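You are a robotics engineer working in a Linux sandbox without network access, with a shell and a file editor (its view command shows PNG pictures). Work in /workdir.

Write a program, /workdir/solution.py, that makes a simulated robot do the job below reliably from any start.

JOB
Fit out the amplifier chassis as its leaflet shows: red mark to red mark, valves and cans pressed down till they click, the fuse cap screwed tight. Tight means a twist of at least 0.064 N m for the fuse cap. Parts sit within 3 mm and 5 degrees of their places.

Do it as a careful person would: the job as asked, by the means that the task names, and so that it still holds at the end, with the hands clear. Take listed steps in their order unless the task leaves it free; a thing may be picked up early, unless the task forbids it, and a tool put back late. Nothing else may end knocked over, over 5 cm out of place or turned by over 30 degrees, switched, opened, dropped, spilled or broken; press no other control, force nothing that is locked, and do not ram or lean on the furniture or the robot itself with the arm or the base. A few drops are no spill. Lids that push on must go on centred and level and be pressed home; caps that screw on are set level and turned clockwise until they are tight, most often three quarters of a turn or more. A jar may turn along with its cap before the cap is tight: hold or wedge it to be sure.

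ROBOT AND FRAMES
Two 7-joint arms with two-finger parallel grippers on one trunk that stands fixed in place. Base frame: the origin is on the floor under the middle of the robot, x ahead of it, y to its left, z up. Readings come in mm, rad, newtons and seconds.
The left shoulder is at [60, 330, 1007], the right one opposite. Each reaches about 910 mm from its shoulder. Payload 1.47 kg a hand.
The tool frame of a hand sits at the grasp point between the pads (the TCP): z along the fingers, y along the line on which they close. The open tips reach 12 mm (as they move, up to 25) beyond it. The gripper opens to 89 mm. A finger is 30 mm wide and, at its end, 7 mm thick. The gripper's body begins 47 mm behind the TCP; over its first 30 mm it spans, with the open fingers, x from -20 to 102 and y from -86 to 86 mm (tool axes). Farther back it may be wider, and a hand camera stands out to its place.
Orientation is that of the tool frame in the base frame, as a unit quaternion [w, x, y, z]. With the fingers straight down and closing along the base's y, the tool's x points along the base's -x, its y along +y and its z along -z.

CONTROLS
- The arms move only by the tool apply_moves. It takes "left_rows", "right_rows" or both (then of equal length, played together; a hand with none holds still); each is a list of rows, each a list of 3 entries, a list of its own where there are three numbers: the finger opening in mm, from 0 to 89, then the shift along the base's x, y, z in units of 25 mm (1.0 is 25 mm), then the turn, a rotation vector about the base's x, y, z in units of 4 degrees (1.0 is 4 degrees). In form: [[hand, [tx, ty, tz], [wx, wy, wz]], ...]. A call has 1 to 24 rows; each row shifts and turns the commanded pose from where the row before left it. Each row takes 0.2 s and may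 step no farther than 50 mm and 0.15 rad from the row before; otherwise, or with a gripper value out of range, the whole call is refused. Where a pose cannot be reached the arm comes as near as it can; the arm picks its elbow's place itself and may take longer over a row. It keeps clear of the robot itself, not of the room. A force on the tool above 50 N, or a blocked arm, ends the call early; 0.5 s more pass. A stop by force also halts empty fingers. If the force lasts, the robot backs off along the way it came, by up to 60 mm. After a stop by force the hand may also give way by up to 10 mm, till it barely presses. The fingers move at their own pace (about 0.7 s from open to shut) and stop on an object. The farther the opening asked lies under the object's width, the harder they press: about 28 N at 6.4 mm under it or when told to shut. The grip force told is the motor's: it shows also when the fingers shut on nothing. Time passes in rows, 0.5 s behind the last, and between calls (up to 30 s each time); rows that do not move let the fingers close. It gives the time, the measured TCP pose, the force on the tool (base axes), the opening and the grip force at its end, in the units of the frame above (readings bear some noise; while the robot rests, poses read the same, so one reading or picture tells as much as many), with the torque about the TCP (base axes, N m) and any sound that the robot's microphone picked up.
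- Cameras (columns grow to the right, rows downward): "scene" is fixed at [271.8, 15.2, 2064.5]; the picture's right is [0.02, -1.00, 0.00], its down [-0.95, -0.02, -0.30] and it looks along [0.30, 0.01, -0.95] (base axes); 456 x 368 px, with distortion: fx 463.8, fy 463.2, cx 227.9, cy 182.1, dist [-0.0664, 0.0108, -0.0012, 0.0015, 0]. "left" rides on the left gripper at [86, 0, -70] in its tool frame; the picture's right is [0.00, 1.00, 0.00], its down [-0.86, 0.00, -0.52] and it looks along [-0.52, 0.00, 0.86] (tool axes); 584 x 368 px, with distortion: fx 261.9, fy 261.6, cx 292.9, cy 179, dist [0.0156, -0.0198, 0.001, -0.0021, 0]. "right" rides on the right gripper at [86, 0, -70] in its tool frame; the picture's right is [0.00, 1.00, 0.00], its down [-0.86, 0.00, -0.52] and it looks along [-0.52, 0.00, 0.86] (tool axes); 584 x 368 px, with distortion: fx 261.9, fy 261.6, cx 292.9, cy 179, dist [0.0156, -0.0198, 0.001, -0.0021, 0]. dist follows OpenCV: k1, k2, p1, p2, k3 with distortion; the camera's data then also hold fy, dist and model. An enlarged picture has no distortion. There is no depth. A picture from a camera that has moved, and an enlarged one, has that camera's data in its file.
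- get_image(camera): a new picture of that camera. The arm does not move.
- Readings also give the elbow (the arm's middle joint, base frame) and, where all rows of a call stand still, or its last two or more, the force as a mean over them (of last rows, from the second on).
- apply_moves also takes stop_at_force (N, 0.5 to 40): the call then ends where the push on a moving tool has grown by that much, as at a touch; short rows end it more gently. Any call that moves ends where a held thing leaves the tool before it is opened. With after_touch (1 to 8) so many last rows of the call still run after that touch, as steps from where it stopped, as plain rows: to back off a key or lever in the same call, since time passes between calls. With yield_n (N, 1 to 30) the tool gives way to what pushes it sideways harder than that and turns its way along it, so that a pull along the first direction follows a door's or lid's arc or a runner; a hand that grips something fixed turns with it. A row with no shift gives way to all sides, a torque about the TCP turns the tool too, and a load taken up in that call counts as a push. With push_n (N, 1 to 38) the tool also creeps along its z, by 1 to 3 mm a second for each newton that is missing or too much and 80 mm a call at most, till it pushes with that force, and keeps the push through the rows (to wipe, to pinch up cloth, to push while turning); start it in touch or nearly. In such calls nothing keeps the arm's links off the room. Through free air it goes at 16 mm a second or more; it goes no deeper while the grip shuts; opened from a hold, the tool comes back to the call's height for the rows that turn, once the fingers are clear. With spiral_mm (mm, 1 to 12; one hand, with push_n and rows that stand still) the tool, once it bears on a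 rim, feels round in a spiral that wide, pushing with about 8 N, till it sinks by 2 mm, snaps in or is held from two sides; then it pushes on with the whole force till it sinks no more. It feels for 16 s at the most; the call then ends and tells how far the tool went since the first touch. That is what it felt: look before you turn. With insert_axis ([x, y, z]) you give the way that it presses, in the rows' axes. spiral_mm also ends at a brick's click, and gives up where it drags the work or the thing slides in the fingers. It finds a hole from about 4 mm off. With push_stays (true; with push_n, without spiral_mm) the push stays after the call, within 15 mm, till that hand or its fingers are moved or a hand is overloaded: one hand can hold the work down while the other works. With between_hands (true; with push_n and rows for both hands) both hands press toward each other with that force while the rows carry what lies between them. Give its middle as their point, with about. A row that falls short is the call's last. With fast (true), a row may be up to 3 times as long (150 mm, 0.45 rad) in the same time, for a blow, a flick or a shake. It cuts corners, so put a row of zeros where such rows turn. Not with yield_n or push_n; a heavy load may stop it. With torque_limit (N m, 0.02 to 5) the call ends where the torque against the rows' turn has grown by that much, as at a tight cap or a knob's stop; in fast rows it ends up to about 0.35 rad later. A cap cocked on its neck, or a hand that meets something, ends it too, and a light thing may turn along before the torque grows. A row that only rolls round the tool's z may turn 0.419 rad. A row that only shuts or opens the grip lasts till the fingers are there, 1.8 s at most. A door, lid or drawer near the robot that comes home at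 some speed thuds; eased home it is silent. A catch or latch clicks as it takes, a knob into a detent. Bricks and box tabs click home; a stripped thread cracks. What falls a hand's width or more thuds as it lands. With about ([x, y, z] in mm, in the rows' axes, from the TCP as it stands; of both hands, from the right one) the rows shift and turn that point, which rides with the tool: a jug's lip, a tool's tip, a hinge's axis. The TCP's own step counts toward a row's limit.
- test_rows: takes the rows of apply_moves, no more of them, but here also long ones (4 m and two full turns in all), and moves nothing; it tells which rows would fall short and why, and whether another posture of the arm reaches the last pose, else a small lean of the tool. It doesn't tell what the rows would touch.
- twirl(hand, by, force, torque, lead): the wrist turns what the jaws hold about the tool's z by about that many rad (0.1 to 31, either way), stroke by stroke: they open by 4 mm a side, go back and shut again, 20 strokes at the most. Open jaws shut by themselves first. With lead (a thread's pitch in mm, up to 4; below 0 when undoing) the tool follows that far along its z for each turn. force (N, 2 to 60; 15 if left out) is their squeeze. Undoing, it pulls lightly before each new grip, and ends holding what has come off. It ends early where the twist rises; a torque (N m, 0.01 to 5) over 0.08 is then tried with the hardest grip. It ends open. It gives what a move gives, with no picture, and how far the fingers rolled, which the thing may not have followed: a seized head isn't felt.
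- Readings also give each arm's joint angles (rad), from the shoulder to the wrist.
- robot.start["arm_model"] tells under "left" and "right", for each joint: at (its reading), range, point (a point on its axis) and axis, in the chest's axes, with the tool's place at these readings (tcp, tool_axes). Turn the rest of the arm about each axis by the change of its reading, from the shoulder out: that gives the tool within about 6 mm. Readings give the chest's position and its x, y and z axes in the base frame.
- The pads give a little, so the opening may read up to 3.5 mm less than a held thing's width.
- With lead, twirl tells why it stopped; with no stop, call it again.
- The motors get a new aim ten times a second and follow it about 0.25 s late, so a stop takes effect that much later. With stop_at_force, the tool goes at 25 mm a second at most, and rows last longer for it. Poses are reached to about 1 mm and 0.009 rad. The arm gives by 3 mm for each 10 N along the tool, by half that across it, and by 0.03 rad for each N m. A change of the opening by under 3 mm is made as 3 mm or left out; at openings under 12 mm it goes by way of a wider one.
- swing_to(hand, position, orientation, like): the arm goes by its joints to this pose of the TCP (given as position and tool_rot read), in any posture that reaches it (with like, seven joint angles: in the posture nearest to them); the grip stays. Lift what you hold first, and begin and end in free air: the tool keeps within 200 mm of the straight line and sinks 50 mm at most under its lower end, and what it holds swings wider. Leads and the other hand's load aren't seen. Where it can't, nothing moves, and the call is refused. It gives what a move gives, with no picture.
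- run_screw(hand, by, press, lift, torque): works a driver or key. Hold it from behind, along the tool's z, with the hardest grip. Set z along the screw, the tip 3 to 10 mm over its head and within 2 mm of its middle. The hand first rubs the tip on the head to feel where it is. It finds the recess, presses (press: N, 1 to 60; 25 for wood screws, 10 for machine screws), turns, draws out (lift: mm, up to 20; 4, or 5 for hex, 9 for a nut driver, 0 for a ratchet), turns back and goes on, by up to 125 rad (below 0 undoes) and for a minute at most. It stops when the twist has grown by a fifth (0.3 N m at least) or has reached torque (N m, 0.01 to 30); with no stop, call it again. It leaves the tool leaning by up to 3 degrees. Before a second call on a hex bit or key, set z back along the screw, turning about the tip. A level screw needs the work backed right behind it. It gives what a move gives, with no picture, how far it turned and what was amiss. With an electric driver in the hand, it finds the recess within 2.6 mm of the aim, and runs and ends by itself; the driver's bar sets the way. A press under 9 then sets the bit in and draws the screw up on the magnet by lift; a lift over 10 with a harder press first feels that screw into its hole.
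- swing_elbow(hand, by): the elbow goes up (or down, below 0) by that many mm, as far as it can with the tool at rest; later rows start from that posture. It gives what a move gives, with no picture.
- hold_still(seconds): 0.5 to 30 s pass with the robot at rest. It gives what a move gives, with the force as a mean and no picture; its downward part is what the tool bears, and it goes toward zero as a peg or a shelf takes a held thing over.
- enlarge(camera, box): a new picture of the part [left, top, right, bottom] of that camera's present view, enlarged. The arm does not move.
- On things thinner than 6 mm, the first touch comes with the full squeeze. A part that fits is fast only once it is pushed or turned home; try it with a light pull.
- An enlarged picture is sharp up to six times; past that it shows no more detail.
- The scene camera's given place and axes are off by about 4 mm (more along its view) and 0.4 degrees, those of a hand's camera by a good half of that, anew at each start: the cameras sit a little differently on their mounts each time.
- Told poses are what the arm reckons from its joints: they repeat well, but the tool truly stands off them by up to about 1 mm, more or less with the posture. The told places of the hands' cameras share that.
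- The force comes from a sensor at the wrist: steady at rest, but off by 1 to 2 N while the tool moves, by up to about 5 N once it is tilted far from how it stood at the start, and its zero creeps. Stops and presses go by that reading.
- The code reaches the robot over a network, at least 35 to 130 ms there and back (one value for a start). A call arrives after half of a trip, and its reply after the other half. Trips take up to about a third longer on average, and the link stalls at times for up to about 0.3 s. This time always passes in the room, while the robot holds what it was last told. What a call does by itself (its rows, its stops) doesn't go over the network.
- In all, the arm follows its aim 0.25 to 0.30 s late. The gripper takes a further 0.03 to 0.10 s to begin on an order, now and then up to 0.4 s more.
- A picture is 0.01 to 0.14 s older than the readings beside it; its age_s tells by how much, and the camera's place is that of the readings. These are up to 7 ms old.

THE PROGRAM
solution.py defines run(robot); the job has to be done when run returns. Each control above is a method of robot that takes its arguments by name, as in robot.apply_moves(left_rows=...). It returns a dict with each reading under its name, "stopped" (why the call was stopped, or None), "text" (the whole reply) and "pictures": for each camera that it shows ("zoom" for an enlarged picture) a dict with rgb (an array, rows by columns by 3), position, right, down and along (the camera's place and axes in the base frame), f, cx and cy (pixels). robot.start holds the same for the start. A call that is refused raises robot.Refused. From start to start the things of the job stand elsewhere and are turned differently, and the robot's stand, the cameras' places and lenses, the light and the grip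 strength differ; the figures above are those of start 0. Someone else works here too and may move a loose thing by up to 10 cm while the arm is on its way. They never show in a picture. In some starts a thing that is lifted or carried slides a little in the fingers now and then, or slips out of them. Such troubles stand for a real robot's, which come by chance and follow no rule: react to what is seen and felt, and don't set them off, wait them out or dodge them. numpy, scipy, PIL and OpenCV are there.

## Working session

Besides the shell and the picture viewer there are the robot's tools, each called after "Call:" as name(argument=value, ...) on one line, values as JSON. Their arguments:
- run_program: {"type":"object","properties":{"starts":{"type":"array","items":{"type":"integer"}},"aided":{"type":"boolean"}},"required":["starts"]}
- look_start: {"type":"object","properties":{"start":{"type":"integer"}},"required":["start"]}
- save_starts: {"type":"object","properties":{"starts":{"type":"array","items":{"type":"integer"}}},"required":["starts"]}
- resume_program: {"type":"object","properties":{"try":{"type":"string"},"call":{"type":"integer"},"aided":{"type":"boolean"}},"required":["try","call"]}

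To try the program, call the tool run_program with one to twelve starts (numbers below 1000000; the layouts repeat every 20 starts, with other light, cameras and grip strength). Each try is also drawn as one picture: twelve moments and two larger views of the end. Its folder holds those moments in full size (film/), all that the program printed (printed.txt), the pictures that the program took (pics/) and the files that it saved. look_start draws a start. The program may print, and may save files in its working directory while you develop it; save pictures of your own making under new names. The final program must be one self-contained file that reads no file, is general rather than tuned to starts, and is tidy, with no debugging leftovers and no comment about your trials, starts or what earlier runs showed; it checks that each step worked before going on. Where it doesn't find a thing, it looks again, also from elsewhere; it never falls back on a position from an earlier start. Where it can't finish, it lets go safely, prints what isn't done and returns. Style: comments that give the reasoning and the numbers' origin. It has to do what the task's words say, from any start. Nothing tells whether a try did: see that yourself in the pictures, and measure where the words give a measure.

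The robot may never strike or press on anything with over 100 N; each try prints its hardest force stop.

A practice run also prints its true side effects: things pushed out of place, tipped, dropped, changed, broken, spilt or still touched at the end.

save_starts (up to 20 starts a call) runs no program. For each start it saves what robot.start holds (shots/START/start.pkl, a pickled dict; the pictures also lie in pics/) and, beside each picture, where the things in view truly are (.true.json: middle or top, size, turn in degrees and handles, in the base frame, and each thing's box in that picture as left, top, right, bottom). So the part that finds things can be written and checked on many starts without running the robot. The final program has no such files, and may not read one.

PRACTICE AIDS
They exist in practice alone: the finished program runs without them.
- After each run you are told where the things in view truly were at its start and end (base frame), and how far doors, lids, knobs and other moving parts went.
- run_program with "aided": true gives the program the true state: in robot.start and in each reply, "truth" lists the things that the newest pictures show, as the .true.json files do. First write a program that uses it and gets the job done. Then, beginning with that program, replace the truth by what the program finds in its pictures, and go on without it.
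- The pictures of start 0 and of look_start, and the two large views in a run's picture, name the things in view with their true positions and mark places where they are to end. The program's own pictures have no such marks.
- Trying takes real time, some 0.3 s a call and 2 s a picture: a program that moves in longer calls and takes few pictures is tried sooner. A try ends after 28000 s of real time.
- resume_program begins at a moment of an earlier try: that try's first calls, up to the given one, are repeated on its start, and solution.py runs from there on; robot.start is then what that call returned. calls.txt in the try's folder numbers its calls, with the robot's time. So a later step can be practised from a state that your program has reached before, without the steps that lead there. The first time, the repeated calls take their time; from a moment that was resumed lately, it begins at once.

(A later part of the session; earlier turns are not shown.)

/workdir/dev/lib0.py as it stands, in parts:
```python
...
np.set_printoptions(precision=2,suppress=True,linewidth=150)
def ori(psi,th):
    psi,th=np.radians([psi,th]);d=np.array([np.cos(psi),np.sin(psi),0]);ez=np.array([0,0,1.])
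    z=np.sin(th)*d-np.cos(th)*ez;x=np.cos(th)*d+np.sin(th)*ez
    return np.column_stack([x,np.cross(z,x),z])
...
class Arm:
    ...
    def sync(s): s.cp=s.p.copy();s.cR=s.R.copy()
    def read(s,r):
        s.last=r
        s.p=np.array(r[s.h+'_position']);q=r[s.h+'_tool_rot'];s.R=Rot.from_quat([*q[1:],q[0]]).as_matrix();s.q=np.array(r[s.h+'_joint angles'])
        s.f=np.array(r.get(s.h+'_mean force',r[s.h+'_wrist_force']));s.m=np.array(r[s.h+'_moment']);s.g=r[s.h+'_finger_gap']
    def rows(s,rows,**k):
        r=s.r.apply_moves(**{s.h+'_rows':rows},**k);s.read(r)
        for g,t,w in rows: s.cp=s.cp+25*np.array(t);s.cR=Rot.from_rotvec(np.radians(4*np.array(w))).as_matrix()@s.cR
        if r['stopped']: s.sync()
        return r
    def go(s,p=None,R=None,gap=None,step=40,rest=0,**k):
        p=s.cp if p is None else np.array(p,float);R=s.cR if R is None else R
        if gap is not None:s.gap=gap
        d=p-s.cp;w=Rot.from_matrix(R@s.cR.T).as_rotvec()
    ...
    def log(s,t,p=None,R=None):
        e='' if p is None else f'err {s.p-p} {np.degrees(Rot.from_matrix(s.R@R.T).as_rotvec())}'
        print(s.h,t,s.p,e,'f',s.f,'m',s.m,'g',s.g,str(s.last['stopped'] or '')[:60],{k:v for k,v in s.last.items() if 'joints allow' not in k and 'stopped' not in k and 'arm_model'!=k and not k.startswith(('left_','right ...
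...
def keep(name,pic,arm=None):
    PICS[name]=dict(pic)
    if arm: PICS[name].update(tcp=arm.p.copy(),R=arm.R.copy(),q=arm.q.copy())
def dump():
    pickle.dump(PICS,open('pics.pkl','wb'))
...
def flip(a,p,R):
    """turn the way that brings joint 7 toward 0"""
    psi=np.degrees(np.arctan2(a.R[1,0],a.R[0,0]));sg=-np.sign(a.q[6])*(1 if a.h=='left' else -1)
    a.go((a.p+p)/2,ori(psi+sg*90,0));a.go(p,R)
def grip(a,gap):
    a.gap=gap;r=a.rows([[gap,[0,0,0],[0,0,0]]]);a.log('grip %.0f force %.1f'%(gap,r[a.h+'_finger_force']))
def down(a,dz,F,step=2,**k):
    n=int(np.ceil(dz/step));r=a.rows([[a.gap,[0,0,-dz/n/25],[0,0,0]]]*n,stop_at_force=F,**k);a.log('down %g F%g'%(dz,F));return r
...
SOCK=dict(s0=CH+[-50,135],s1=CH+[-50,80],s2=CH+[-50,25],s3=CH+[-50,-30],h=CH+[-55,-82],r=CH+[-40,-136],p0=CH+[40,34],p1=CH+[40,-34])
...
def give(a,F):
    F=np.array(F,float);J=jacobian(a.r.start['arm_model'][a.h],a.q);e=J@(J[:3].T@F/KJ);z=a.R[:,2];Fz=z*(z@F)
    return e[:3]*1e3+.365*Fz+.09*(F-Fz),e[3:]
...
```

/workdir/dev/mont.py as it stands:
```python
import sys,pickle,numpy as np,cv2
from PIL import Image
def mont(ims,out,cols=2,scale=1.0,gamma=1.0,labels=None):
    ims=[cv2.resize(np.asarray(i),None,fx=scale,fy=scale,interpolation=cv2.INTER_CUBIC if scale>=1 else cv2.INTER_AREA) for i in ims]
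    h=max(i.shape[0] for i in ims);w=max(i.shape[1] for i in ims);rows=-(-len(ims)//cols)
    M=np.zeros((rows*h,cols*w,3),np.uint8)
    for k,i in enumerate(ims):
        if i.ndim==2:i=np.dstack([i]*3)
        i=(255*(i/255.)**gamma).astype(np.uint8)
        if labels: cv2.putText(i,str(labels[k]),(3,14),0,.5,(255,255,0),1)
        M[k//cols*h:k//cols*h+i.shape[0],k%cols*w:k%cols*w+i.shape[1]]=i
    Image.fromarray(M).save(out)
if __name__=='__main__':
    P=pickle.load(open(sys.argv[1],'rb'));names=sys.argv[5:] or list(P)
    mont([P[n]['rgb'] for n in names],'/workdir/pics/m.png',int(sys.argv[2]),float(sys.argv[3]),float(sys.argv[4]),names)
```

Call:
resume_program(try="007_start0", call=33, aided=true)

```text
start 0: the program ran to its end; ended at 103 s after 3 calls; force stops 0; side effects: none; picture: runs/012_start0/film.png
truly, at the start (base frame, mm): fuse middle [608.0, -254.0, 764.0], turned -90.0 degrees; small valve middle [608.0, 321.0, 779.0], turned -90.0 degrees; small valve middle [608.0, 261.0, 779.0], turned -50.0 degrees; small valve middle [608.0, 201.0, 779.0], turned -125.0 degrees; small valve middle [678.0, 321.0, 779.0], turned -75.0 degrees; screening can middle [773.0, -239.0, 774.0], turned -90.0 degrees; screening can middle [773.0, -304.0, 774.0], turned -90.0 degrees; screening can middle [693.0, -269.0, 774.0], turned -90.0 degrees; screening can middle [693.0, -334.0, 774.0], turned -90.0 degrees; power valve middle [783.0, 316.0, 803.0], turned -120.0 degrees; power valve middle [763.0, 241.0, 803.0], turned -65.0 degrees; rectifier valve middle [683.0, 206.0, 792.0], turned -45.0 degrees; fuse cap middle [608.0, -324.0, 761.0], turned -90.0 degrees
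truly, at the end (base frame, mm): small valve middle [608.0, 321.0, 779.0], turned -90.0 degrees; small valve middle [608.0, 261.0, 779.0], turned -50.0 degrees; small valve middle [608.0, 201.0, 779.0], turned -125.0 degrees; small valve middle [678.0, 321.0, 779.0], turned -75.0 degrees; screening can middle [773.0, -239.0, 774.0], turned -90.0 degrees; screening can middle [773.0, -304.0, 774.0], turned -90.0 degrees; screening can middle [693.0, -269.0, 774.0], turned -90.0 degrees; screening can middle [693.0, -334.0, 774.0], turned -90.0 degrees; power valve middle [783.0, 316.0, 803.0], turned -120.0 degrees; power valve middle [763.0, 241.0, 803.0], turned -65.0 degrees; rectifier valve middle [683.0, 206.0, 792.0], turned -45.0 degrees; fuse cap middle [623.0, -96.0, 827.0], turned 124.0 degrees; amplifier chassis middle [678.0, -14.0, 803.0], turned -90.0 degrees; amplifier board middle [698.0, -14.0, 751.0], turned -90.0 degrees; amplifier leaflet middle [1017.0, -74.0, 873.0], turned -95.0 degrees
TRUTH {'name': 'fuse cap', 'centre': [623.0, -96.0, 828.0], 'yaw': -47.0, 'tilt': 0, 'foot_top_z': [815.0, 841.0]}
right twirl [622.7 -96.6 851.3]  f [-0.45  0.17 -0.45] m [-0.04 -0.06  0.  ] g 34.7 the twist at the wrist rose to the torque asked for {'clock': 103.3, 'fingers rolled': 2.409, 'strokes': 3}
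TRUTH {'name': 'fuse cap', 'centre': [623.0, -96.0, 827.0], 'yaw': 124.0, 'tilt': 0, 'foot_top_z': [814.0, 840.0]}
['clock: 103.3', 'fingers rolled: 2.409', 'strokes: 3', 'stopped: the twist at the wrist rose to the torque asked for']
```

```bash
cd /workdir/dev; cat > e7.py <<'E'
def tr(a,name,near,tag,z=None):
    r=a.r.get_image(camera=a.h);keep(tag,r['pictures'][a.h],a)
    t=[t for t in r['truth'] if t['name']==name]
    if not t: print('TR',tag,'none');return None
    t=min(t,key=lambda t:np.linalg.norm(np.array(t['centre'][:len(near)])-near))
    print('TR',tag,t['centre'],'rel',np.array(t['centre'])-a.p,'yaw',t['yaw'],'relyaw %.1f'%((t['yaw']-np.degrees(np.arctan2(a.R[1,0],a.R[0,0])))),'tilt',t['tilt'],'gap',a.g,'t',a.last.get('clock'));return t
def press(a,S,R,z0,z1,Fs):
    heard=None
    for F in Fs:
        z=max(a.p[2]-1.5,z1-1)
        d,w=give(a,[0,0,F]);r=a.go(np.array([*S,z])-d,Rot.from_rotvec(-w).as_matrix()@R,step=3,rest=2)
        print('PR',F,'dz %.1f'%(a.p[2]-z1),'f',a.f,'dev',a.p[:2]-S,r.get('heard'))
        if r.get('heard'):break
    a.go([*S,a.p[2]],R,step=8)
def run(robot):
    L=Arm(robot,'left');Rt=Arm(robot,'right')
    flip(L,np.array([520,360,1000]),ori(0,10));flip(Rt,np.array([520,-360,1000]),ori(0,10))
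    jobs=[(Rt,'fuse',(608,-254),795,'h',6,0,0,0),(Rt,'fuse cap',(608,-324),782,'h',23,0,0,0),
      (L,'power valve',(763,241),830,'p1',32,-5,None,22),(L,'power valve',(783,316),830,'p0',32,-30,None,22),(L,'rectifier valve',(683,206),815,'r',30,5,None,22),
      (L,'small valve',(608,201),798,'s3',21,-35,None,20),(L,'small valve',(608,261),798,'s2',21,10,None,20),(L,'small valve',(608,321),798,'s1',21,-15,None,20),(L,'small valve',(678,321),798,'s0',21,0,None,20),
      (Rt,'screening can',(773,-239),792,'s0',27,10,30,20),(Rt,'screening can',(773,-304),792,'s1',27,5,25,20),(Rt,'screening can',(693,-269),792,'s2',27,5,20,20),(Rt,'screening can',(693,-334),792,'s3',27,5,15,20)]
    last=None
    for k,(a,name,xy,zg,s,w,psi,psi2,th) in enumerate(jobs):
        if last is not None and last is not a: last.go([520,360 if last is L else -360,1000],ori(0,10))
        last=a;n='%d%s'%(k,name[:2]);R=ori(psi,th);S=SOCK[s]
        a.go([*xy,950],R,gap=w+20);a.go([*xy,zg+70],R)
        t=tr(a,name,np.array(xy),n+'_above')
        if t and np.linalg.norm(np.array(t['centre'][:2])-xy)>1.5: print('MOVED',name,xy,t['centre']);xy=t['centre'][:2];a.go([*xy,zg+70],R)
        R2=ori(psi-90-t['yaw'] if psi2 is None else psi2,th)
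        a.go([*xy,zg],R,step=20);grip(a,0);tr(a,name,a.p,n+'_grip')
        a.go([*xy,zg+20],R,step=8);a.go([*xy,980 if 'po' in name else 945],R);tr(a,name,a.p,n+'_lift')
        a.go([*S,a.cp[2]],R2);tr(a,name,a.p,n+'_carried')
        if name=='fuse':
            a.go([*S,873],R2,step=20);tr(a,name,a.p,n+'_hover');down(a,18,3);print('FUSE',a.p[2]-869);grip(a,20)
        elif name=='fuse cap':
            a.go([*S,868],R2,step=20);tr(a,name,a.p,n+'_hover');down(a,20,5);print('CAP',a.p[2])
            r=robot.twirl(hand='right',by=25,force=20,torque=0.1,lead=1.25);a.read(r);a.sync();a.gap=a.g;a.log('twirl');print('TW',a.p,r['fingers rolled'],r['stopped'],r.get('heard'))
        else:
            z1=zg+(59 if 'can' in name else 49)
            a.go([*S,z1+(56 if 'can' in name else 15)],R2,step=20);tr(a,name,a.p,n+'_hover');down(a,24 if 'valve' in name else 60,4,step=2 if 'valve' in name else 4);print('TOUCH',a.p[2]-z1)
            press(a,S,R2,0,z1,[4,8,12,15,18,21,24,27,30,33]);grip(a,w+14)
        tr(a,name,a.p,n+'_done')
        a.go([*S,950])
        if name=='fuse cap':
            sg=np.sign(a.q[6]);a.go(None,ori(np.degrees(np.arctan2(a.R[1,0],a.R[0,0]))+np.degrees(a.q[6])/2,0));a.go(None,ori(10,0))
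    last.go([520,-360,1000],ori(0,10))
    dump()
E
cat lib0.py e7.py > ../solution.py
```

```text
(no output)
```

Call:
run_program(starts=[1], aided=true)

```text
start 1: the program ran to its end; ended at 406 s after 292 calls; force stops 0; side effects: none; picture: runs/013_start1/film.png
truly, at the start (base frame, mm): fuse middle [608.0, -254.0, 764.0], turned -90.0 degrees; small valve middle [608.0, 321.0, 779.0], turned -90.0 degrees; small valve middle [608.0, 261.0, 779.0], turned -50.0 degrees; small valve middle [608.0, 201.0, 779.0], turned -125.0 degrees; small valve middle [678.0, 321.0, 779.0], turned -75.0 degrees; screening can middle [773.0, -239.0, 774.0], turned -90.0 degrees; screening can middle [773.0, -304.0, 774.0], turned -90.0 degrees; screening can middle [693.0, -269.0, 774.0], turned -90.0 degrees; screening can middle [693.0, -334.0, 774.0], turned -90.0 degrees; power valve middle [783.0, 316.0, 803.0], turned -120.0 degrees; power valve middle [763.0, 241.0, 803.0], turned -65.0 degrees; rectifier valve middle [683.0, 206.0, 792.0], turned -45.0 degrees; fuse cap middle [608.0, -324.0, 761.0], turned -90.0 degrees
truly, at the end (base frame, mm): small valve middle [628.0, 67.0, 828.0], turned -90.0 degrees; small valve middle [628.0, 12.0, 828.0], turned -90.0 degrees; small valve middle [628.0, -43.0, 828.0], turned -90.0 degrees; small valve middle [628.0, 121.0, 828.0], turned -90.0 degrees; screening can middle [628.0, 121.0, 834.0], turned -70.0 degrees; screening can middle [628.0, 66.0, 834.0], turned -70.0 degrees; screening can middle [628.0, 11.0, 834.0], turned -75.0 degrees; screening can middle [628.0, -44.0, 834.0], turned -80.0 degrees; power valve middle [718.0, 20.0, 852.0], turned -90.0 degrees; power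 valve middle [718.0, -48.0, 853.0], turned -90.0 degrees; rectifier valve middle [638.0, -150.0, 841.0], turned -90.0 degrees; fuse cap middle [623.0, -96.0, 827.0], turned -85.0 degrees; amplifier chassis middle [678.0, -14.0, 803.0], turned -90.0 degrees
 1.7  0.5] [ 0.07 -0.05 -0.1 ] f [-0.1  0.2  0.1] m [-0.01  0.01 -0.02] g 26.9  {'clock': 385.4}
TR 12sc_lift [693.0, -332.0, 927.0] rel [  0.3   0.3 -18.5] yaw -90.0 relyaw -94.9 tilt 0 gap 26.9 t 385.4
right go [628.2 -42.6 945. ] err [ 0.2  1.4 -0. ] [ 0.19 -0.08 -0.14] f [-0.2  0.2 -0.5] m [ 0.   -0.07 -0.03] g 26.9  {'clock': 387.7}
TR 12sc_carried [628.0, -41.0, 928.0] rel [ -0.2   1.6 -17. ] yaw -80.0 relyaw -94.8 tilt 0 gap 26.9 t 387.7
right go [627.5 -42.2 907.4] err [-0.5  1.8  0.4] [ 0.31 -0.06 -0.12] f [-0.2  0.2 -0.1] m [-0.01 -0.03 -0.02] g 26.9  {'clock': 388.9}
TR 12sc_hover [627.0, -42.0, 889.0] rel [ -0.5   0.2 -18.4] yaw -80.0 relyaw -94.8 tilt 0 gap 26.9 t 388.9
right down 60 F4 [628.2 -44.1 853.1]  f [ 0.1 -2.4  0.1] m [-0.14 -0.04 -0.03] g 26.9 stopped in row 15 (right hand): the force on the tool change {'clock': 392.7}
TOUCH 2.1000000000000227
right go [628.1 -44.  852.9] err [0.8  0.49 4.78] [ 0.23 -0.55 -0.16] f [-0.23 -3.6   4.9 ] m [-0.19  0.03 -0.03] g 26.9  {'clock': 394.1}
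PR 4 dz 1.9 f [-0.23 -3.6   4.9 ] dev [0.1 0. ] None
right go [628.3 -43.9 852.8] err [1.7  1.07 8.35] [ 0.36 -0.55  0.32] f [-0.91 -3.77  9.29] m [-0.19  0.02 -0.03] g 26.9  {'clock': 395.5}
PR 8 dz 1.8 f [-0.91 -3.77  9.29] dev [0.3 0.1] None
right go [628.2 -43.9 852.7] err [ 2.31  1.54 11.83] [ 0.52 -1.    0.21] f [-0.69 -4.23 12.54] m [-0.25  0.03 -0.05] g 26.9  {'clock': 396.9}
PR 12 dz 1.7 f [-0.69 -4.23 12.54] dev [0.2 0.1] None
right go [628.3 -43.7 852.6] err [ 2.93  2.11 14.43] [ 0.38 -1.09  0.18] f [-0.89 -4.03 15.53] m [-0.19  0.05 -0.03] g 26.9  {'clock': 398.1}
PR 15 dz 1.6 f [-0.89 -4.03 15.53] dev [0.3 0.3] None
right go [628.3 -44.4 851.7] err [ 3.46  1.8  16.24] [ 0.58 -1.13  0.09] f [-2.59 -5.36 18.54] m [-0.17  0.1  -0.04] g 26.9  {'clock': 399.4, 'heard': 'snap'}
PR 18 dz 0.7 f [-2.59 -5.36 18.54] dev [ 0.3 -0.4] snap
right go [628.3 -44.4 851.7] err [ 0.3 -0.4  0. ] [-0.04 -0.22 -0.07] f [ 1.4 -3.1  0. ] m [-0.08 -0.02 -0.01] g 26.9  {'clock': 400.6}
right grip 41 force 0.1 [627.4 -41.6 852.2]  f [ 0.2  -0.82 -0.07] m [ 0.01  0.01 -0.02] g 40.9  {'clock': 401.6}
TR 12sc_done [628.0, -44.0, 834.0] rel [  0.6  -2.4 -18.2] yaw -80.0 relyaw -95.3 tilt 0 gap 40.9 t 401.6
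right go [627.2 -42.5 949.9] err [-0.8  1.5 -0.1] [ 0.11 -0.09  0.3 ] f [ 0.2  0.4 -0.4] m [-0.03  0.02 -0.03] g 40.9  {'clock': 403.0}
right go [ 520.3 -357.6 1000.6] err [0.3 2.4 0.6] [-0.04  0.02  0.46] f [-0.3  0.3 -0.3] m [-0.02 -0.05 -0.01] g 40.9  {'clock': 406.1}
```

```bash
cd /workdir; grep -E "^(TR .*(lift|carried|none)|MOVED|TOUCH|FUSE|CAP|TW|PR.*snap|PR 33)" runs/013_start1/printed.txt | sed -E 's/ +/ /g;s/\[[0-9., -]*\] rel /rel /' | cut -c1-110; grep -A7 "TOUCH" runs/013_start1/printed.txt | grep -E "^PR" | sed -n '10,13p'; grep -i -E "reach|stopped" runs/013_start1/printed.txt | grep -v "force on the tool" | head
```

```text
TR 0fu_lift rel [ -0.5 0.8 -31.4] yaw -90.0 relyaw -90.0 tilt 1 gap 6.3 t 20.8
TR 0fu_carried rel [ -1.6 1.4 -32.2] yaw -90.0 relyaw -89.9 tilt 1 gap 5.9 t 22.4
FUSE -13.0
TR 1fu_lift rel [ -0.3 0.4 -21.3] yaw -90.0 relyaw -90.0 tilt 0 gap 22.8 t 37.7
TR 1fu_carried rel [ -1.4 1.5 -21.9] yaw -90.0 relyaw -89.9 tilt 0 gap 22.8 t 39.6
CAP 852.6
TW [622.8 -96.6 848.3] 12.287 the twist at the wrist rose to the torque asked for None
TR 2po_lift rel [ 1.3 -0.5 -26.8] yaw -65.0 relyaw -60.0 tilt 1 gap 30.8 t 115.2
TR 2po_carried rel [ 0.7 -0.8 -27.4] yaw -90.0 relyaw -60.0 tilt 1 gap 30.8 t 118.5
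TOUCH 10.299999999999955
PR 21 dz 0.4 f [-1.77 1.75 17.37] dev [ 0.1 -0.1] snap
TR 3po_lift rel [ 0. -0.5 -26.9] yaw -120.0 relyaw -90.1 tilt 1 gap 30.8 t 144.2
TR 3po_carried rel [ 0. -0.3 -26.5] yaw -90.0 relyaw -89.9 tilt 1 gap 30.8 t 147.3
TOUCH 10.399999999999977
PR 21 dz -0.1 f [ 0.32 0.12 17.62] dev [0.5 0.2] snap
TR 4re_lift rel [ -0.4 0.1 -22.1] yaw -45.0 relyaw -49.9 tilt 0 gap 28.7 t 171.4
TR 4re_carried rel [ 0. 0.1 -23.2] yaw -90.0 relyaw -50.2 tilt 0 gap 28.7 t 174.7
TOUCH 9.399999999999977
PR 21 dz 0.2 f [-2.26 2.39 18.05] dev [0.4 0. ] snap
TR 5sm_lift rel [ -0.1 0.5 -19.3] yaw -125.0 relyaw -89.5 tilt 1 gap 21.3 t 201.3
TR 5sm_carried rel [ -0.1 -0.3 -18.4] yaw -90.0 relyaw -90.1 tilt 1 gap 21.3 t 203.6
TOUCH 7.7999999999999545
PR 15 dz -0.2 f [-1.11 1.4 13.65] dev [ 0.5 -0.1] snap
TR 6sm_lift rel [ 0.9 -0.5 -17.7] yaw -50.0 relyaw -59.8 tilt 0 gap 20.6 t 225.5
TR 6sm_carried rel [ 0.1 0.4 -19.3] yaw -90.0 relyaw -60.0 tilt 0 gap 20.6 t 227.6
TOUCH 7.5
PR 15 dz -0.5 f [ 0.05 0.93 13.26] dev [ 0.2 -0.3] snap
TR 7sm_lift rel [ 0.4 -0.7 -19. ] yaw -90.0 relyaw -74.7 tilt 0 gap 20.6 t 249.5
TR 7sm_carried rel [ 0.3 0.1 -18.3] yaw -90.0 relyaw -74.9 tilt 0 gap 20.6 t 251.8
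TOUCH 7.2000000000000455
PR 15 dz -0.5 f [-2.36 0.9 13.98] dev [-0.1 0. ] snap
TR 8sm_lift rel [ 0.6 -0.6 -17.5] yaw -75.0 relyaw -74.9 tilt 0 gap 20.6 t 273.2
TR 8sm_carried rel [ 0.9 -0.1 -18.1] yaw -90.0 relyaw -75.0 tilt 0 gap 20.6 t 275.1
TOUCH 7.399999999999977
PR 15 dz -0.4 f [-3.28 1.68 12.72] dev [-0.3 0.3] snap
TR 9sc_lift rel [ 0.5 0.7 -16. ] yaw -91.0 relyaw -100.4 tilt 0 gap 26.2 t 300.8
TR 9sc_carried rel [ -0.2 1.9 -16.5] yaw -70.0 relyaw -99.7 tilt 0 gap 26.2 t 303.7
TOUCH 0.7000000000000455
PR 15 dz -0.4 f [-4.16 -6.18 16.4 ] dev [ 0.1 -0.9] snap
TR 10sc_lift rel [ 0. 0.8 -16.8] yaw -90.0 relyaw -95.1 tilt 0 gap 26.9 t 330.6
TR 10sc_carried rel [ -0.2 0.5 -17.8] yaw -70.0 relyaw -95.1 tilt 0 gap 26.9 t 334.1
TOUCH 2.7999999999999545
PR 15 dz 0.4 f [-1.48 -4.49 15.74] dev [ 0.6 -0.8] snap
TR 11sc_lift rel [ 0.8 0.5 -16.5] yaw -90.0 relyaw -94.8 tilt 0 gap 26.9 t 358.1
TR 11sc_carried rel [ -0.6 1.7 -17.2] yaw -75.0 relyaw -94.9 tilt 0 gap 26.9 t 360.5
TOUCH 2.1000000000000227
PR 15 dz 0.0 f [-2.44 -5.82 15.94] dev [ 0.6 -0.5] snap
TR 12sc_lift rel [ 0.3 0.3 -18.5] yaw -90.0 relyaw -94.9 tilt 0 gap 26.9 t 385.4
TR 12sc_carried rel [ -0.2 1.6 -17. ] yaw -80.0 relyaw -94.8 tilt 0 gap 26.9 t 387.7
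TOUCH 2.1000000000000227
PR 18 dz 0.7 f [-2.59 -5.36 18.54] dev [ 0.3 -0.4] snap
PR 4 dz 5.7 f [0.56 1.25 4.4 ] dev [0.2 0.3] None
PR 8 dz 5.0 f [-0.96  1.61  9.3 ] dev [0.3 0.4] None
PR 12 dz 3.4 f [-1.1   1.53 12.33] dev [0.5 0.1] None
PR 4 dz 5.5 f [0.91 0.93 4.46] dev [ 0.2 -0.1] None
```

```bash
cd /workdir/dev; python3 - <<'E'
s=open('lib0.py').read()
s=s.replace("def ori(","""import builtins
def print(*a):
    with open('log.txt','a') as f: builtins.print(*a,file=f)
def ori(""",1)
s=s.replace("""        for g,t,w in rows: s.cp=""","""        c0=s.cp.copy();R0=s.cR.copy()
        for g,t,w in rows: s.cp=""").replace("        if r['stopped']: s.sync()\n","""        if r['stopped']:
            d=s.cp-c0
            if 'force on the tool changed' in r['stopped']: s.cp=c0+d*((s.p-c0)@d)/(d@d);s.cR=R0
            else: s.sync()
""")
open('lib0.py','w').write(s)
s=open('e7.py').read()
s=s.replace("[4,8,12,15,18,21,24,27,30,33]","[8,15,21,26,30]").replace("z=max(a.p[2]-1.5,z1-1)","z=max(a.p[2]-3,z1-1)").replace(";tr(a,name,a.p,n+'_grip')","").replace("    dump()","    dump();builtins.print(time.time()-T0)").replace("def run(robot):\n","def run(robot):\n    T0=time.time()\n")
s=s.replace("if t and np.linalg","if t is None: print('LOST',n);continue\n        if t and np.linalg")
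open('e7.py','w').write(s)
E
cat lib0.py e7.py > ../solution.py
```

```text
(no output)
```

Call:
run_program(starts=[2,3,4,5,6,7], aided=true)

```text
start 2: the program ran to its end; ended at 390 s after 257 calls; force stops 0; side effects: none; picture: runs/014_start2/film.png
truly, at the start (base frame, mm): fuse middle [608.0, -254.0, 764.0], turned -90.0 degrees; small valve middle [608.0, 321.0, 779.0], turned -90.0 degrees; small valve middle [608.0, 261.0, 779.0], turned -50.0 degrees; small valve middle [608.0, 201.0, 779.0], turned -125.0 degrees; small valve middle [678.0, 321.0, 779.0], turned -75.0 degrees; screening can middle [773.0, -239.0, 774.0], turned -90.0 degrees; screening can middle [773.0, -304.0, 774.0], turned -90.0 degrees; screening can middle [693.0, -269.0, 774.0], turned -90.0 degrees; screening can middle [693.0, -334.0, 774.0], turned -90.0 degrees; power valve middle [783.0, 316.0, 803.0], turned -120.0 degrees; power valve middle [763.0, 241.0, 803.0], turned -65.0 degrees; rectifier valve middle [683.0, 206.0, 792.0], turned -45.0 degrees; fuse cap middle [608.0, -324.0, 761.0], turned -90.0 degrees; amplifier chassis middle [678.0, -14.0, 803.0], turned -90.0 degrees
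truly, at the end (base frame, mm): small valve middle [628.0, 66.0, 828.0], turned -90.0 degrees; small valve middle [628.0, 11.0, 828.0], turned -90.0 degrees; small valve middle [628.0, -45.0, 828.0], turned -90.0 degrees; small valve middle [628.0, 121.0, 828.0], turned -90.0 degrees; screening can middle [628.0, 121.0, 834.0], turned -71.0 degrees; screening can middle [628.0, 66.0, 834.0], turned -70.0 degrees; screening can middle [628.0, 11.0, 834.0], turned -75.0 degrees; screening can middle [771.0, -325.0, 774.0], turned -85.0 degrees; power valve middle [719.0, 20.0, 853.0], turned -90.0 degrees; power valve middle [718.0, -48.0, 853.0], turned -90.0 degrees; rectifier valve middle [638.0, -150.0, 842.0], turned -89.0 degrees; fuse cap middle [623.0, -96.0, 827.0], turned -83.0 degrees; amplifier chassis middle [678.0, -14.0, 803.0], turned -90.0 degrees
756.4683239459991

start 3: the program ran to its end; ended at 383 s after 254 calls; force stops 0; side effects: none; picture: runs/014_start3/film.png
truly, at the start (base frame, mm): fuse middle [608.0, -254.0, 764.0], turned -90.0 degrees; small valve middle [608.0, 321.0, 779.0], turned -90.0 degrees; small valve middle [608.0, 261.0, 779.0], turned -50.0 degrees; small valve middle [608.0, 201.0, 779.0], turned -125.0 degrees; small valve middle [678.0, 321.0, 779.0], turned -75.0 degrees; screening can middle [773.0, -239.0, 774.0], turned -90.0 degrees; screening can middle [773.0, -304.0, 774.0], turned -90.0 degrees; screening can middle [693.0, -269.0, 774.0], turned -90.0 degrees; screening can middle [693.0, -334.0, 774.0], turned -90.0 degrees; power valve middle [783.0, 316.0, 803.0], turned -120.0 degrees; power valve middle [763.0, 241.0, 803.0], turned -65.0 degrees; rectifier valve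 middle [683.0, 206.0, 792.0], turned -45.0 degrees; fuse cap middle [608.0, -324.0, 761.0], turned -90.0 degrees
truly, at the end (base frame, mm): small valve middle [628.0, 66.0, 828.0], turned -90.0 degrees; small valve middle [628.0, 11.0, 828.0], turned -90.0 degrees; small valve middle [628.0, -44.0, 828.0], turned -90.0 degrees; small valve middle [629.0, 121.0, 828.0], turned -90.0 degrees; screening can middle [628.0, 121.0, 834.0], turned -70.0 degrees; screening can middle [628.0, 66.0, 834.0], turned -71.0 degrees; screening can middle [628.0, 11.0, 834.0], turned -75.0 degrees; screening can middle [628.0, -44.0, 834.0], turned -80.0 degrees; power valve middle [718.0, 20.0, 853.0], turned -90.0 degrees; power valve middle [718.0, -48.0, 853.0], turned -90.0 degrees; rectifier valve middle [638.0, -150.0, 842.0], turned -90.0 degrees; fuse cap middle [623.0, -96.0, 827.0], turned -80.0 degrees; amplifier chassis middle [678.0, -14.0, 803.0], turned -90.0 degrees
773.8553628921509

start 4: the program ran to its end; ended at 377 s after 253 calls; force stops 0; side effects: none; picture: runs/014_start4/film.png
truly, at the start (base frame, mm): fuse middle [608.0, -254.0, 764.0], turned -90.0 degrees; small valve middle [608.0, 321.0, 779.0], turned -90.0 degrees; small valve middle [608.0, 261.0, 779.0], turned -50.0 degrees; small valve middle [608.0, 201.0, 779.0], turned -125.0 degrees; small valve middle [678.0, 321.0, 779.0], turned -75.0 degrees; screening can middle [773.0, -239.0, 774.0], turned -90.0 degrees; screening can middle [773.0, -304.0, 774.0], turned -90.0 degrees; screening can middle [693.0, -269.0, 774.0], turned -90.0 degrees; screening can middle [693.0, -334.0, 774.0], turned -90.0 degrees; power valve middle [783.0, 316.0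, 803.0], turned -120.0 degrees; power valve middle [763.0, 241.0, 803.0], turned -65.0 degrees; rectifier valve middle [683.0, 206.0, 792.0], turned -45.0 degrees; fuse cap middle [608.0, -324.0, 761.0], turned -90.0 degrees
truly, at the end (base frame, mm): small valve middle [628.0, 66.0, 828.0], turned -90.0 degrees; small valve middle [628.0, 11.0, 828.0], turned -90.0 degrees; small valve middle [628.0, -44.0, 828.0], turned -90.0 degrees; small valve middle [628.0, 121.0, 828.0], turned -90.0 degrees; screening can middle [628.0, 121.0, 834.0], turned -71.0 degrees; screening can middle [628.0, 66.0, 834.0], turned -71.0 degrees; screening can middle [628.0, 11.0, 834.0], turned -75.0 degrees; screening can middle [628.0, -44.0, 834.0], turned -80.0 degrees; power valve middle [719.0, 20.0, 853.0], turned -90.0 degrees; power valve middle [718.0, -46.0, 853.0], turned -90.0 degrees; rectifier valve middle [638.0, -150.0, 842.0], turned -89.0 degrees; fuse cap middle [623.0, -96.0, 827.0], turned 148.0 degrees; amplifier chassis middle [678.0, -14.0, 803.0], turned -90.0 degrees
767.835743188858

start 5: the program ran to its end; ended at 373 s after 254 calls; force stops 0; side effects: none; picture: runs/014_start5/film.png
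truly, at the start (base frame, mm): fuse middle [608.0, -254.0, 764.0], turned -90.0 degrees; small valve middle [608.0, 321.0, 779.0], turned -90.0 degrees; small valve middle [608.0, 261.0, 779.0], turned -50.0 degrees; small valve middle [608.0, 201.0, 779.0], turned -125.0 degrees; small valve middle [678.0, 321.0, 779.0], turned -75.0 degrees; screening can middle [773.0, -239.0, 774.0], turned -90.0 degrees; screening can middle [773.0, -304.0, 774.0], turned -90.0 degrees; screening can middle [693.0, -269.0, 774.0], turned -90.0 degrees; screening can middle [693.0, -334.0, 774.0], turned -90.0 degrees; power valve middle [783.0, 316.0, 803.0], turned -120.0 degrees; power valve middle [763.0, 241.0, 803.0], turned -65.0 degrees; rectifier valve middle [683.0, 206.0, 792.0], turned -45.0 degrees; fuse cap middle [608.0, -324.0, 761.0], turned -90.0 degrees; amplifier chassis middle [678.0, -14.0, 803.0], turned -90.0 degrees; amplifier board middle [698.0, -14.0, 751.0], turned -90.0 degrees
truly, at the end (base frame, mm): small valve middle [628.0, 66.0, 828.0], turned -90.0 degrees; small valve middle [628.0, 12.0, 828.0], turned -91.0 degrees; small valve middle [628.0, -44.0, 828.0], turned -90.0 degrees; small valve middle [628.0, 122.0, 828.0], turned -90.0 degrees; screening can middle [628.0, 121.0, 834.0], turned -70.0 degrees; screening can middle [628.0, 66.0, 834.0], turned -71.0 degrees; screening can middle [628.0, 11.0, 834.0], turned -75.0 degrees; screening can middle [628.0, -44.0, 834.0], turned -81.0 degrees; power valve middle [718.0, 20.0, 852.0], turned -90.0 degrees; power valve middle [718.0, -48.0, 853.0], turned -90.0 degrees; rectifier valve middle [638.0, -150.0, 842.0], turned -90.0 degrees; fuse cap middle [623.0, -96.0, 827.0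], turned -83.0 degrees; amplifier chassis middle [678.0, -14.0, 803.0], turned -90.0 degrees
758.5270102024078

start 6: the program ran to its end; ended at 382 s after 254 calls; force stops 0; side effects: none; picture: runs/014_start6/film.png
truly, at the start (base frame, mm): fuse middle [608.0, -254.0, 764.0], turned -90.0 degrees; small valve middle [608.0, 321.0, 779.0], turned -90.0 degrees; small valve middle [608.0, 261.0, 779.0], turned -50.0 degrees; small valve middle [608.0, 201.0, 779.0], turned -125.0 degrees; small valve middle [678.0, 321.0, 779.0], turned -75.0 degrees; screening can middle [773.0, -239.0, 774.0], turned -90.0 degrees; screening can middle [773.0, -304.0, 774.0], turned -90.0 degrees; screening can middle [693.0, -269.0, 774.0], turned -90.0 degrees; screening can middle [693.0, -334.0, 774.0], turned -90.0 degrees; power valve middle [783.0, 316.0, 803.0], turned -120.0 degrees; power valve middle [763.0, 241.0, 803.0], turned -65.0 degrees; rectifier valve middle [683.0, 206.0, 792.0], turned -45.0 degrees; fuse cap middle [608.0, -324.0, 761.0], turned -90.0 degrees
truly, at the end (base frame, mm): small valve middle [628.0, 66.0, 828.0], turned -90.0 degrees; small valve middle [628.0, 11.0, 828.0], turned -90.0 degrees; small valve middle [628.0, -44.0, 828.0], turned -90.0 degrees; small valve middle [628.0, 120.0, 828.0], turned -90.0 degrees; screening can middle [628.0, 121.0, 834.0], turned -71.0 degrees; screening can middle [628.0, 66.0, 834.0], turned -70.0 degrees; screening can middle [628.0, 11.0, 834.0], turned -75.0 degrees; screening can middle [628.0, -44.0, 834.0], turned -80.0 degrees; power valve middle [718.0, 20.0, 853.0], turned -95.0 degrees; power valve middle [718.0, -49.0, 853.0], turned -90.0 degrees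; rectifier valve middle [638.0, -151.0, 842.0], turned -90.0 degrees; fuse cap middle [623.0, -96.0, 827.0], turned -97.0 degrees; amplifier chassis middle [678.0, -14.0, 803.0], turned -90.0 degrees
790.424821138382

start 7: the program ran to its end; ended at 371 s after 253 calls; force stops 0; side effects: none; picture: runs/014_start7/film.png
truly, at the start (base frame, mm): fuse middle [608.0, -254.0, 764.0], turned -90.0 degrees; small valve middle [608.0, 321.0, 779.0], turned -90.0 degrees; small valve middle [608.0, 261.0, 779.0], turned -50.0 degrees; small valve middle [608.0, 201.0, 779.0], turned -125.0 degrees; small valve middle [678.0, 321.0, 779.0], turned -75.0 degrees; screening can middle [773.0, -239.0, 774.0], turned -90.0 degrees; screening can middle [773.0, -304.0, 774.0], turned -90.0 degrees; screening can middle [693.0, -269.0, 774.0], turned -90.0 degrees; screening can middle [693.0, -334.0, 774.0], turned -90.0 degrees; power valve middle [783.0, 316.0, 803.0], turned -120.0 degrees; power valve middle [763.0, 241.0, 803.0], turned -65.0 degrees; rectifier valve middle [683.0, 206.0, 792.0], turned -45.0 degrees; fuse cap middle [608.0, -324.0, 761.0], turned -90.0 degrees; amplifier chassis middle [678.0, -14.0, 803.0], turned -90.0 degrees
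truly, at the end (base frame, mm): small valve middle [628.0, 66.0, 828.0], turned -90.0 degrees; small valve middle [628.0, 11.0, 828.0], turned -90.0 degrees; small valve middle [628.0, -44.0, 828.0], turned -90.0 degrees; small valve middle [628.0, 121.0, 828.0], turned -90.0 degrees; screening can middle [628.0, 121.0, 834.0], turned -70.0 degrees; screening can middle [628.0, 66.0, 834.0], turned -70.0 degrees; screening can middle [628.0, 11.0, 834.0], turned -75.0 degrees; screening can middle [628.0, -44.0, 834.0], turned -80.0 degrees; power valve middle [718.0, 20.0, 853.0], turned -90.0 degrees; power valve middle [716.0, -42.0, 854.0], turned -91.0 degrees; rectifier valve middle [638.0, -150.0, 842.0], turned -90.0 degrees; fuse cap middle [623.0, -96.0, 827.0], turned 159.0 degrees; amplifier chassis middle [678.0, -14.0, 803.0], turned -90.0 degrees
768.7806203365326
```

```bash
cd /workdir; cat > dev/sum7.py <<'E'
import re,sys,numpy as np
for d in sys.argv[1:]:
    print('==',d);L=open(d+'/log.txt').read().split('\n');prev={}
    for l in L:
        if l.startswith(('MOVED','LOST','FUSE','TW')) or 'none' in l or 'left the tool' in l or ("'heard'" in l and 'snap' not in l): print(l[:200])
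        m=re.match(r'TR (\w+)_(\w+) \[.*?\] rel \[(.*?)\] yaw (\S+) relyaw (\S+) tilt (\S+) gap (\S+) t (\S+)',l)
        if m:
            rel=np.array(m[3].split(),float);k=m[1]
            if m[2] in('lift','carried','hover'):
                prev.setdefault(k,[]).append((m[2],rel,float(m[5]),int(m[6]),m[7],m[8]))
            if m[2]=='above':prev[k+'y']=float(m[5])
            if m[2]=='done':
                v=prev[k];R=np.array([x[1] for x in v])
                if np.ptp(R,axis=0).max()>2.4 or abs(R[:,:2]).max()>2 or max(x[3] for x in v)>1 or int(m[6])>1 or np.ptp([x[2] for x in v])>1.5: print(k,prev[k+'y'],v,'DONE',l[3:])
E
python3 dev/sum7.py runs/014_start*
```

```text
== runs/014_start2
FUSE -13.600000000000023
TW [622.2 -96.5 850.8] 12.27 the twist at the wrist rose to the torque asked for None
12sc -95.3 [('lift', array([  79.1,    8.2, -170.7]), -90.3, 0, '0.0', '369.6'), ('carried', array([   0. ,   55. , -110.2]), -89.8, 0, '0.0', '372.1'), ('hover', array([ -0.3,  54.1, -73.7]), -90.0, 0, '0.0', '373.3')] DONE 12sc_done [628.0, 11.0, 834.0] rel [  0.2  55.1 -45.1] yaw -75.0 relyaw -90.1 tilt 0 gap 40.9 t 386.6
== runs/014_start3
FUSE -1.8999999999999773
TW [622.7 -96.6 847.5] 12.392 the twist at the wrist rose to the torque asked for None
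== runs/014_start4
FUSE -12.700000000000045
TW [622.9 -97.  851.3] 14.486 the twist at the wrist rose to the torque asked for None
2po -60.3 [('lift', array([  2.2,   0.1, -25.3]), -60.3, 0, '30.9', '119.2'), ('carried', array([  2.6,  -1.3, -25. ]), -60.1, 0, '30.9', '121.5'), ('hover', array([  2.1,  -1.3, -26. ]), -60.1, 0, '30.9', '123.1')] DONE 2po_done [718.0, -48.0, 853.0] rel [  1.5  -0.8 -24.7] yaw -90.0 relyaw -60.2 tilt 0 gap 45.6 t 132.3
6sm -60.1 [('lift', array([  2.1,   0.4, -18.9]), -60.1, 0, '20.8', '213.9'), ('carried', array([  1. ,  -0.6, -19.9]), -60.1, 0, '20.8', '216.0'), ('hover', array([  1.6,  -0.6, -19.6]), -60.2, 0, '20.8', '217.7')] DONE 6sm_done [628.0, 11.0, 828.0] rel [  0.8  -0.2 -19.1] yaw -90.0 relyaw -60.2 tilt 0 gap 34.9 t 225.2
== runs/014_start5
FUSE -13.299999999999955
TW [624.7 -97.5 851.4] 12.27 the twist at the wrist rose to the torque asked for None
9sc -100.2 [('lift', array([  1. ,   1.6, -16.4]), -100.2, 0, '26.5', '281.1'), ('carried', array([ -0.2,   1.7, -16.3]), -100.1, 0, '26.5', '283.9'), ('hover', array([  0.6,   2.1, -17.2]), -100.0, 0, '26.5', '285.0')] DONE 9sc_done [628.0, 121.0, 834.0] rel [  1.2  -0.6 -17.7] yaw -70.0 relyaw -100.2 tilt 0 gap 40.3 t 295.9
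== runs/014_start6
FUSE -13.0
TW [623.4 -96.4 847.9] 12.27 the twist at the wrist rose to the torque asked for None
3po -90.3 [('lift', array([  0.4,  -0.5, -27.3]), -90.2, 0, '30.8', '139.2'), ('carried', array([  1.1,  -0.1, -28.3]), -95.1, 0, '30.8', '142.3'), ('hover', array([  0.4,  -0.2, -27.7]), -95.3, 0, '30.8', '144.8')] DONE 3po_done [718.0, 20.0, 853.0] rel [  0.9   0.  -27. ] yaw -95.0 relyaw -95.1 tilt 0 gap 45.6 t 154.3
9sc -99.9 [('lift', array([ -0.4,   0.2, -16.9]), -100.7, 0, '26.5', '288.0'), ('carried', array([ -2.9,  -1.6, -15.3]), -100.9, 0, '26.5', '290.9'), ('hover', array([ -2.5,  -1.6, -15.7]), -100.9, 0, '26.5', '292.0')] DONE 9sc_done [628.0, 120.0, 834.0] rel [ -2.4  -1.8 -14.9] yaw -71.0 relyaw -100.6 tilt 0 gap 40.5 t 303.8
== runs/014_start7
FUSE -12.899999999999977
0fu -90.0 [('lift', array([  0.1,   0.7, -31.2]), -90.0, 2, '6.5', '21.7'), ('carried', array([  0.1,   0.4, -31.8]), -89.9, 2, '6.5', '23.2'), ('hover', array([ -0.5,  -0.2, -32.1]), -90.0, 2, '6.5', '24.6')] DONE 0fu_done [623.0, -97.0, 818.0] rel [ -0.3  -1.6 -38. ] yaw -90.0 relyaw -90.0 tilt 0 gap 20.0 t 28.1
TW [623.4 -96.3 852.5] 14.486 the twist at the wrist rose to the torque asked for None
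7sm -75.1 [('lift', array([ -1.4,   0.2, -18.4]), -75.2, 1, '21.2', '232.8'), ('carried', array([ -2.1,   0.3, -18.9]), -75.1, 1, '21.2', '235.1'), ('hover', array([ -1.6,   0.1, -18.8]), -75.1, 1, '20.8', '236.7')] DONE 7sm_done [628.0, 66.0, 828.0] rel [ -2.7  -1.3 -18.6] yaw -90.0 relyaw -75.4 tilt 1 gap 34.5 t 244.0
```

```bash
cd /workdir/dev; cat > reach.py <<'E'
import numpy as np
def ori(psi,th):
    psi,th=np.radians([psi,th]);d=np.array([np.cos(psi),np.sin(psi),0]);ez=np.array([0,0,1.])
    z=np.sin(th)*d-np.cos(th)*ez;x=np.cos(th)*d+np.sin(th)*ez
    return np.column_stack([x,np.cross(z,x),z])
def wrist(p,R,side=1):
    S=np.array([60,330*side,1007.]);z=R[:,2];v=np.array(p)-247*z-S;u=v-z*(v@z);u/=np.linalg.norm(u)
    return 648.8-np.linalg.norm(v-76*u), np.degrees(np.arctan2(u@R[:,1],u@R[:,0]))
if __name__=='__main__':
  V=[('pA',(783,316),-120,830,[(718,20),(718,-48)]),('pB',(763,241),-65,830,[(718,20),(718,-48)]),('r',(683,206),-45,812,[(638,-150)]),
   ('s',(608,201),-125,798,[(628,-44),(628,121)]),('s',(608,261),-50,798,[(628,-44),(628,121)]),('s',(678,321),-75,798,[(628,-44),(628,121)])]
  for n,xy,yaw,z,socks in V:
    for S in socks:
      for th in (0,-5,-10,-15,-20,-25):
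        best=None
        for off in range(-60,61,5):
            psi=yaw-90+off;psi2=180+off
            a=[wrist([*xy,zz],ori(psi,th)) for zz in (z,z+90)]+[wrist([*S,zz],ori(psi2,th)) for zz in (z+49,z+90)]
            j=np.array([x[1] for x in a])
            if abs(j).max()>168 or len(set(np.sign(j)))>1: continue
            m=min(x[0] for x in a)
            if best is None or m>best[0]: best=(round(m),off,j.round()[[0,2]])
        print(n,xy,S,th,best)
        if best and best[0]>22:break
E
python3 reach.py
```

```text
pA (783, 316) (718, 20) 0 (-22, 60, array([-149.,  -95.]))
pA (783, 316) (718, 20) -5 (-10, -40, array([110., 165.]))
pA (783, 316) (718, 20) -10 (-2, -40, array([109., 165.]))
pA (783, 316) (718, 20) -15 (5, -40, array([107., 164.]))
pA (783, 316) (718, 20) -20 (13, 40, array([-167., -110.]))
pA (783, 316) (718, 20) -25 (21, 40, array([-166., -109.]))
pA (783, 316) (718, -48) 0 (-53, 60, array([-149.,  -90.]))
pA (783, 316) (718, -48) -5 (-31, -45, array([105., 165.]))
pA (783, 316) (718, -48) -10 (-10, -45, array([104., 164.]))
pA (783, 316) (718, -48) -15 (0, -45, array([102., 164.]))
pA (783, 316) (718, -48) -20 (5, -45, array([100., 163.]))
pA (783, 316) (718, -48) -25 (10, -45, array([ 99., 162.]))
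pB (763, 241) (718, 20) 0 (-22, 60, array([-88., -95.]))
pB (763, 241) (718, 20) -5 (0, -10, array([-157., -164.]))
pB (763, 241) (718, 20) -10 (21, -10, array([-156., -164.]))
pB (763, 241) (718, 20) -15 (42, -10, array([-155., -163.]))
pB (763, 241) (718, -48) 0 (-53, 60, array([-88., -90.]))
pB (763, 241) (718, -48) -5 (-31, -15, array([-162., -165.]))
pB (763, 241) (718, -48) -10 (-10, -15, array([-162., -164.]))
pB (763, 241) (718, -48) -15 (11, -15, array([-161., -164.]))
pB (763, 241) (718, -48) -20 (31, -15, array([-160., -163.]))
r (683, 206) (638, -150) 0 (-41, -25, array([-149., -165.]))
r (683, 206) (638, -150) -5 (-20, -25, array([-148., -165.]))
r (683, 206) (638, -150) -10 (2, -25, array([-147., -165.]))
r (683, 206) (638, -150) -15 (22, -25, array([-145., -164.]))
r (683, 206) (638, -150) -20 (42, -25, array([-143., -163.]))
s (608, 201) (628, -44) 0 (31, 60, array([-142.,  -87.]))
s (608, 201) (628, 121) 0 (104, 60, array([-142., -100.]))
s (608, 261) (628, -44) 0 (31, 60, array([-73., -87.]))
s (608, 261) (628, 121) 0 (104, 60, array([ -73., -100.]))
s (678, 321) (628, -44) 0 (31, 60, array([-104.,  -87.]))
s (678, 321) (628, 121) 0 (92, -60, array([136., 140.]))
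```

```bash
cd /workdir; grep -n -B3 -A4 "TR 12sc_above" runs/014_start2/log.txt | cut -c1-170; grep "TR .*sc_above" runs/014_start2/log.txt;  python3 dev/mont.py runs/014_start2/pics.pkl 3 0.8 0.8 11sc_above 12sc_above 12sc_lift
```

```text
271-right go [627.1  11.2 949.8] err [-0.9  0.2 -0.2] [0.05 0.13 0.13] f [ 0.5  0.2 -0.1] m [-0.03  0.05  0.02] g 40.9  {'clock': 358.8}
272-right go [ 693.  -332.1  949.6] err [ 0.   1.9 -0.4] [ 0.44 -0.04  0.43] f [ 0.5  0.  -0.2] m [-0.01  0.04  0.03] g 46.7  {'clock': 362.0}
273-right go [ 692.3 -333.5  862.9] err [-0.7  0.5  0.9] [ 0.44 -0.04  0.43] f [ 0.6  0.  -0.1] m [-0.01  0.06  0.03] g 46.7  {'clock': 364.1}
274:TR 12sc_above [693.0, -334.0, 774.0] rel [  0.7  -0.5 -88.9] yaw -90.0 relyaw -95.3 tilt 0 gap 46.7 t 364.1
275-right go [ 692.9 -333.4  792.6] err [-0.1  0.6  0.6] [ 0.46 -0.04  0.32] f [ 0.5  0.1 -0.3] m [0.   0.01 0.02] g 46.7  {'clock': 365.7}
276-right grip 0 force 21.1 [ 692.5 -333.4  792.2]  f [ 0.35  0.15 -0.16] m [-0.02  0.02  0.02] g 0.0  {'clock': 366.9}
277-right go [ 692.2 -333.4  812.2] err [-0.8  0.6  0.2] [ 0.46 -0.04  0.32] f [ 0.5 -0.2 -0.4] m [0.04 0.03 0.04] g 0.0  {'clock': 368.2}
278-right go [ 691.9 -333.2  944.7] err [-1.1  0.8 -0.3] [0.44 0.08 0.43] f [ 0.8  0.  -0.4] m [0.   0.07 0.03] g 0.0  {'clock': 369.6}
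TR 9sc_above [773.0, -239.0, 774.0] rel [ -0.5   0.4 -88.5] yaw -90.0 relyaw -99.9 tilt 0 gap 46.7 t 281.0
TR 10sc_above [773.0, -304.0, 774.0] rel [ -0.1  -0.7 -87.9] yaw -90.0 relyaw -95.2 tilt 0 gap 46.4 t 310.4
TR 11sc_above [693.0, -269.0, 774.0] rel [  0.   -0.6 -88.1] yaw -90.0 relyaw -95.2 tilt 0 gap 46.7 t 337.2
TR 12sc_above [693.0, -334.0, 774.0] rel [  0.7  -0.5 -88.9] yaw -90.0 relyaw -95.3 tilt 0 gap 46.7 t 364.1
```

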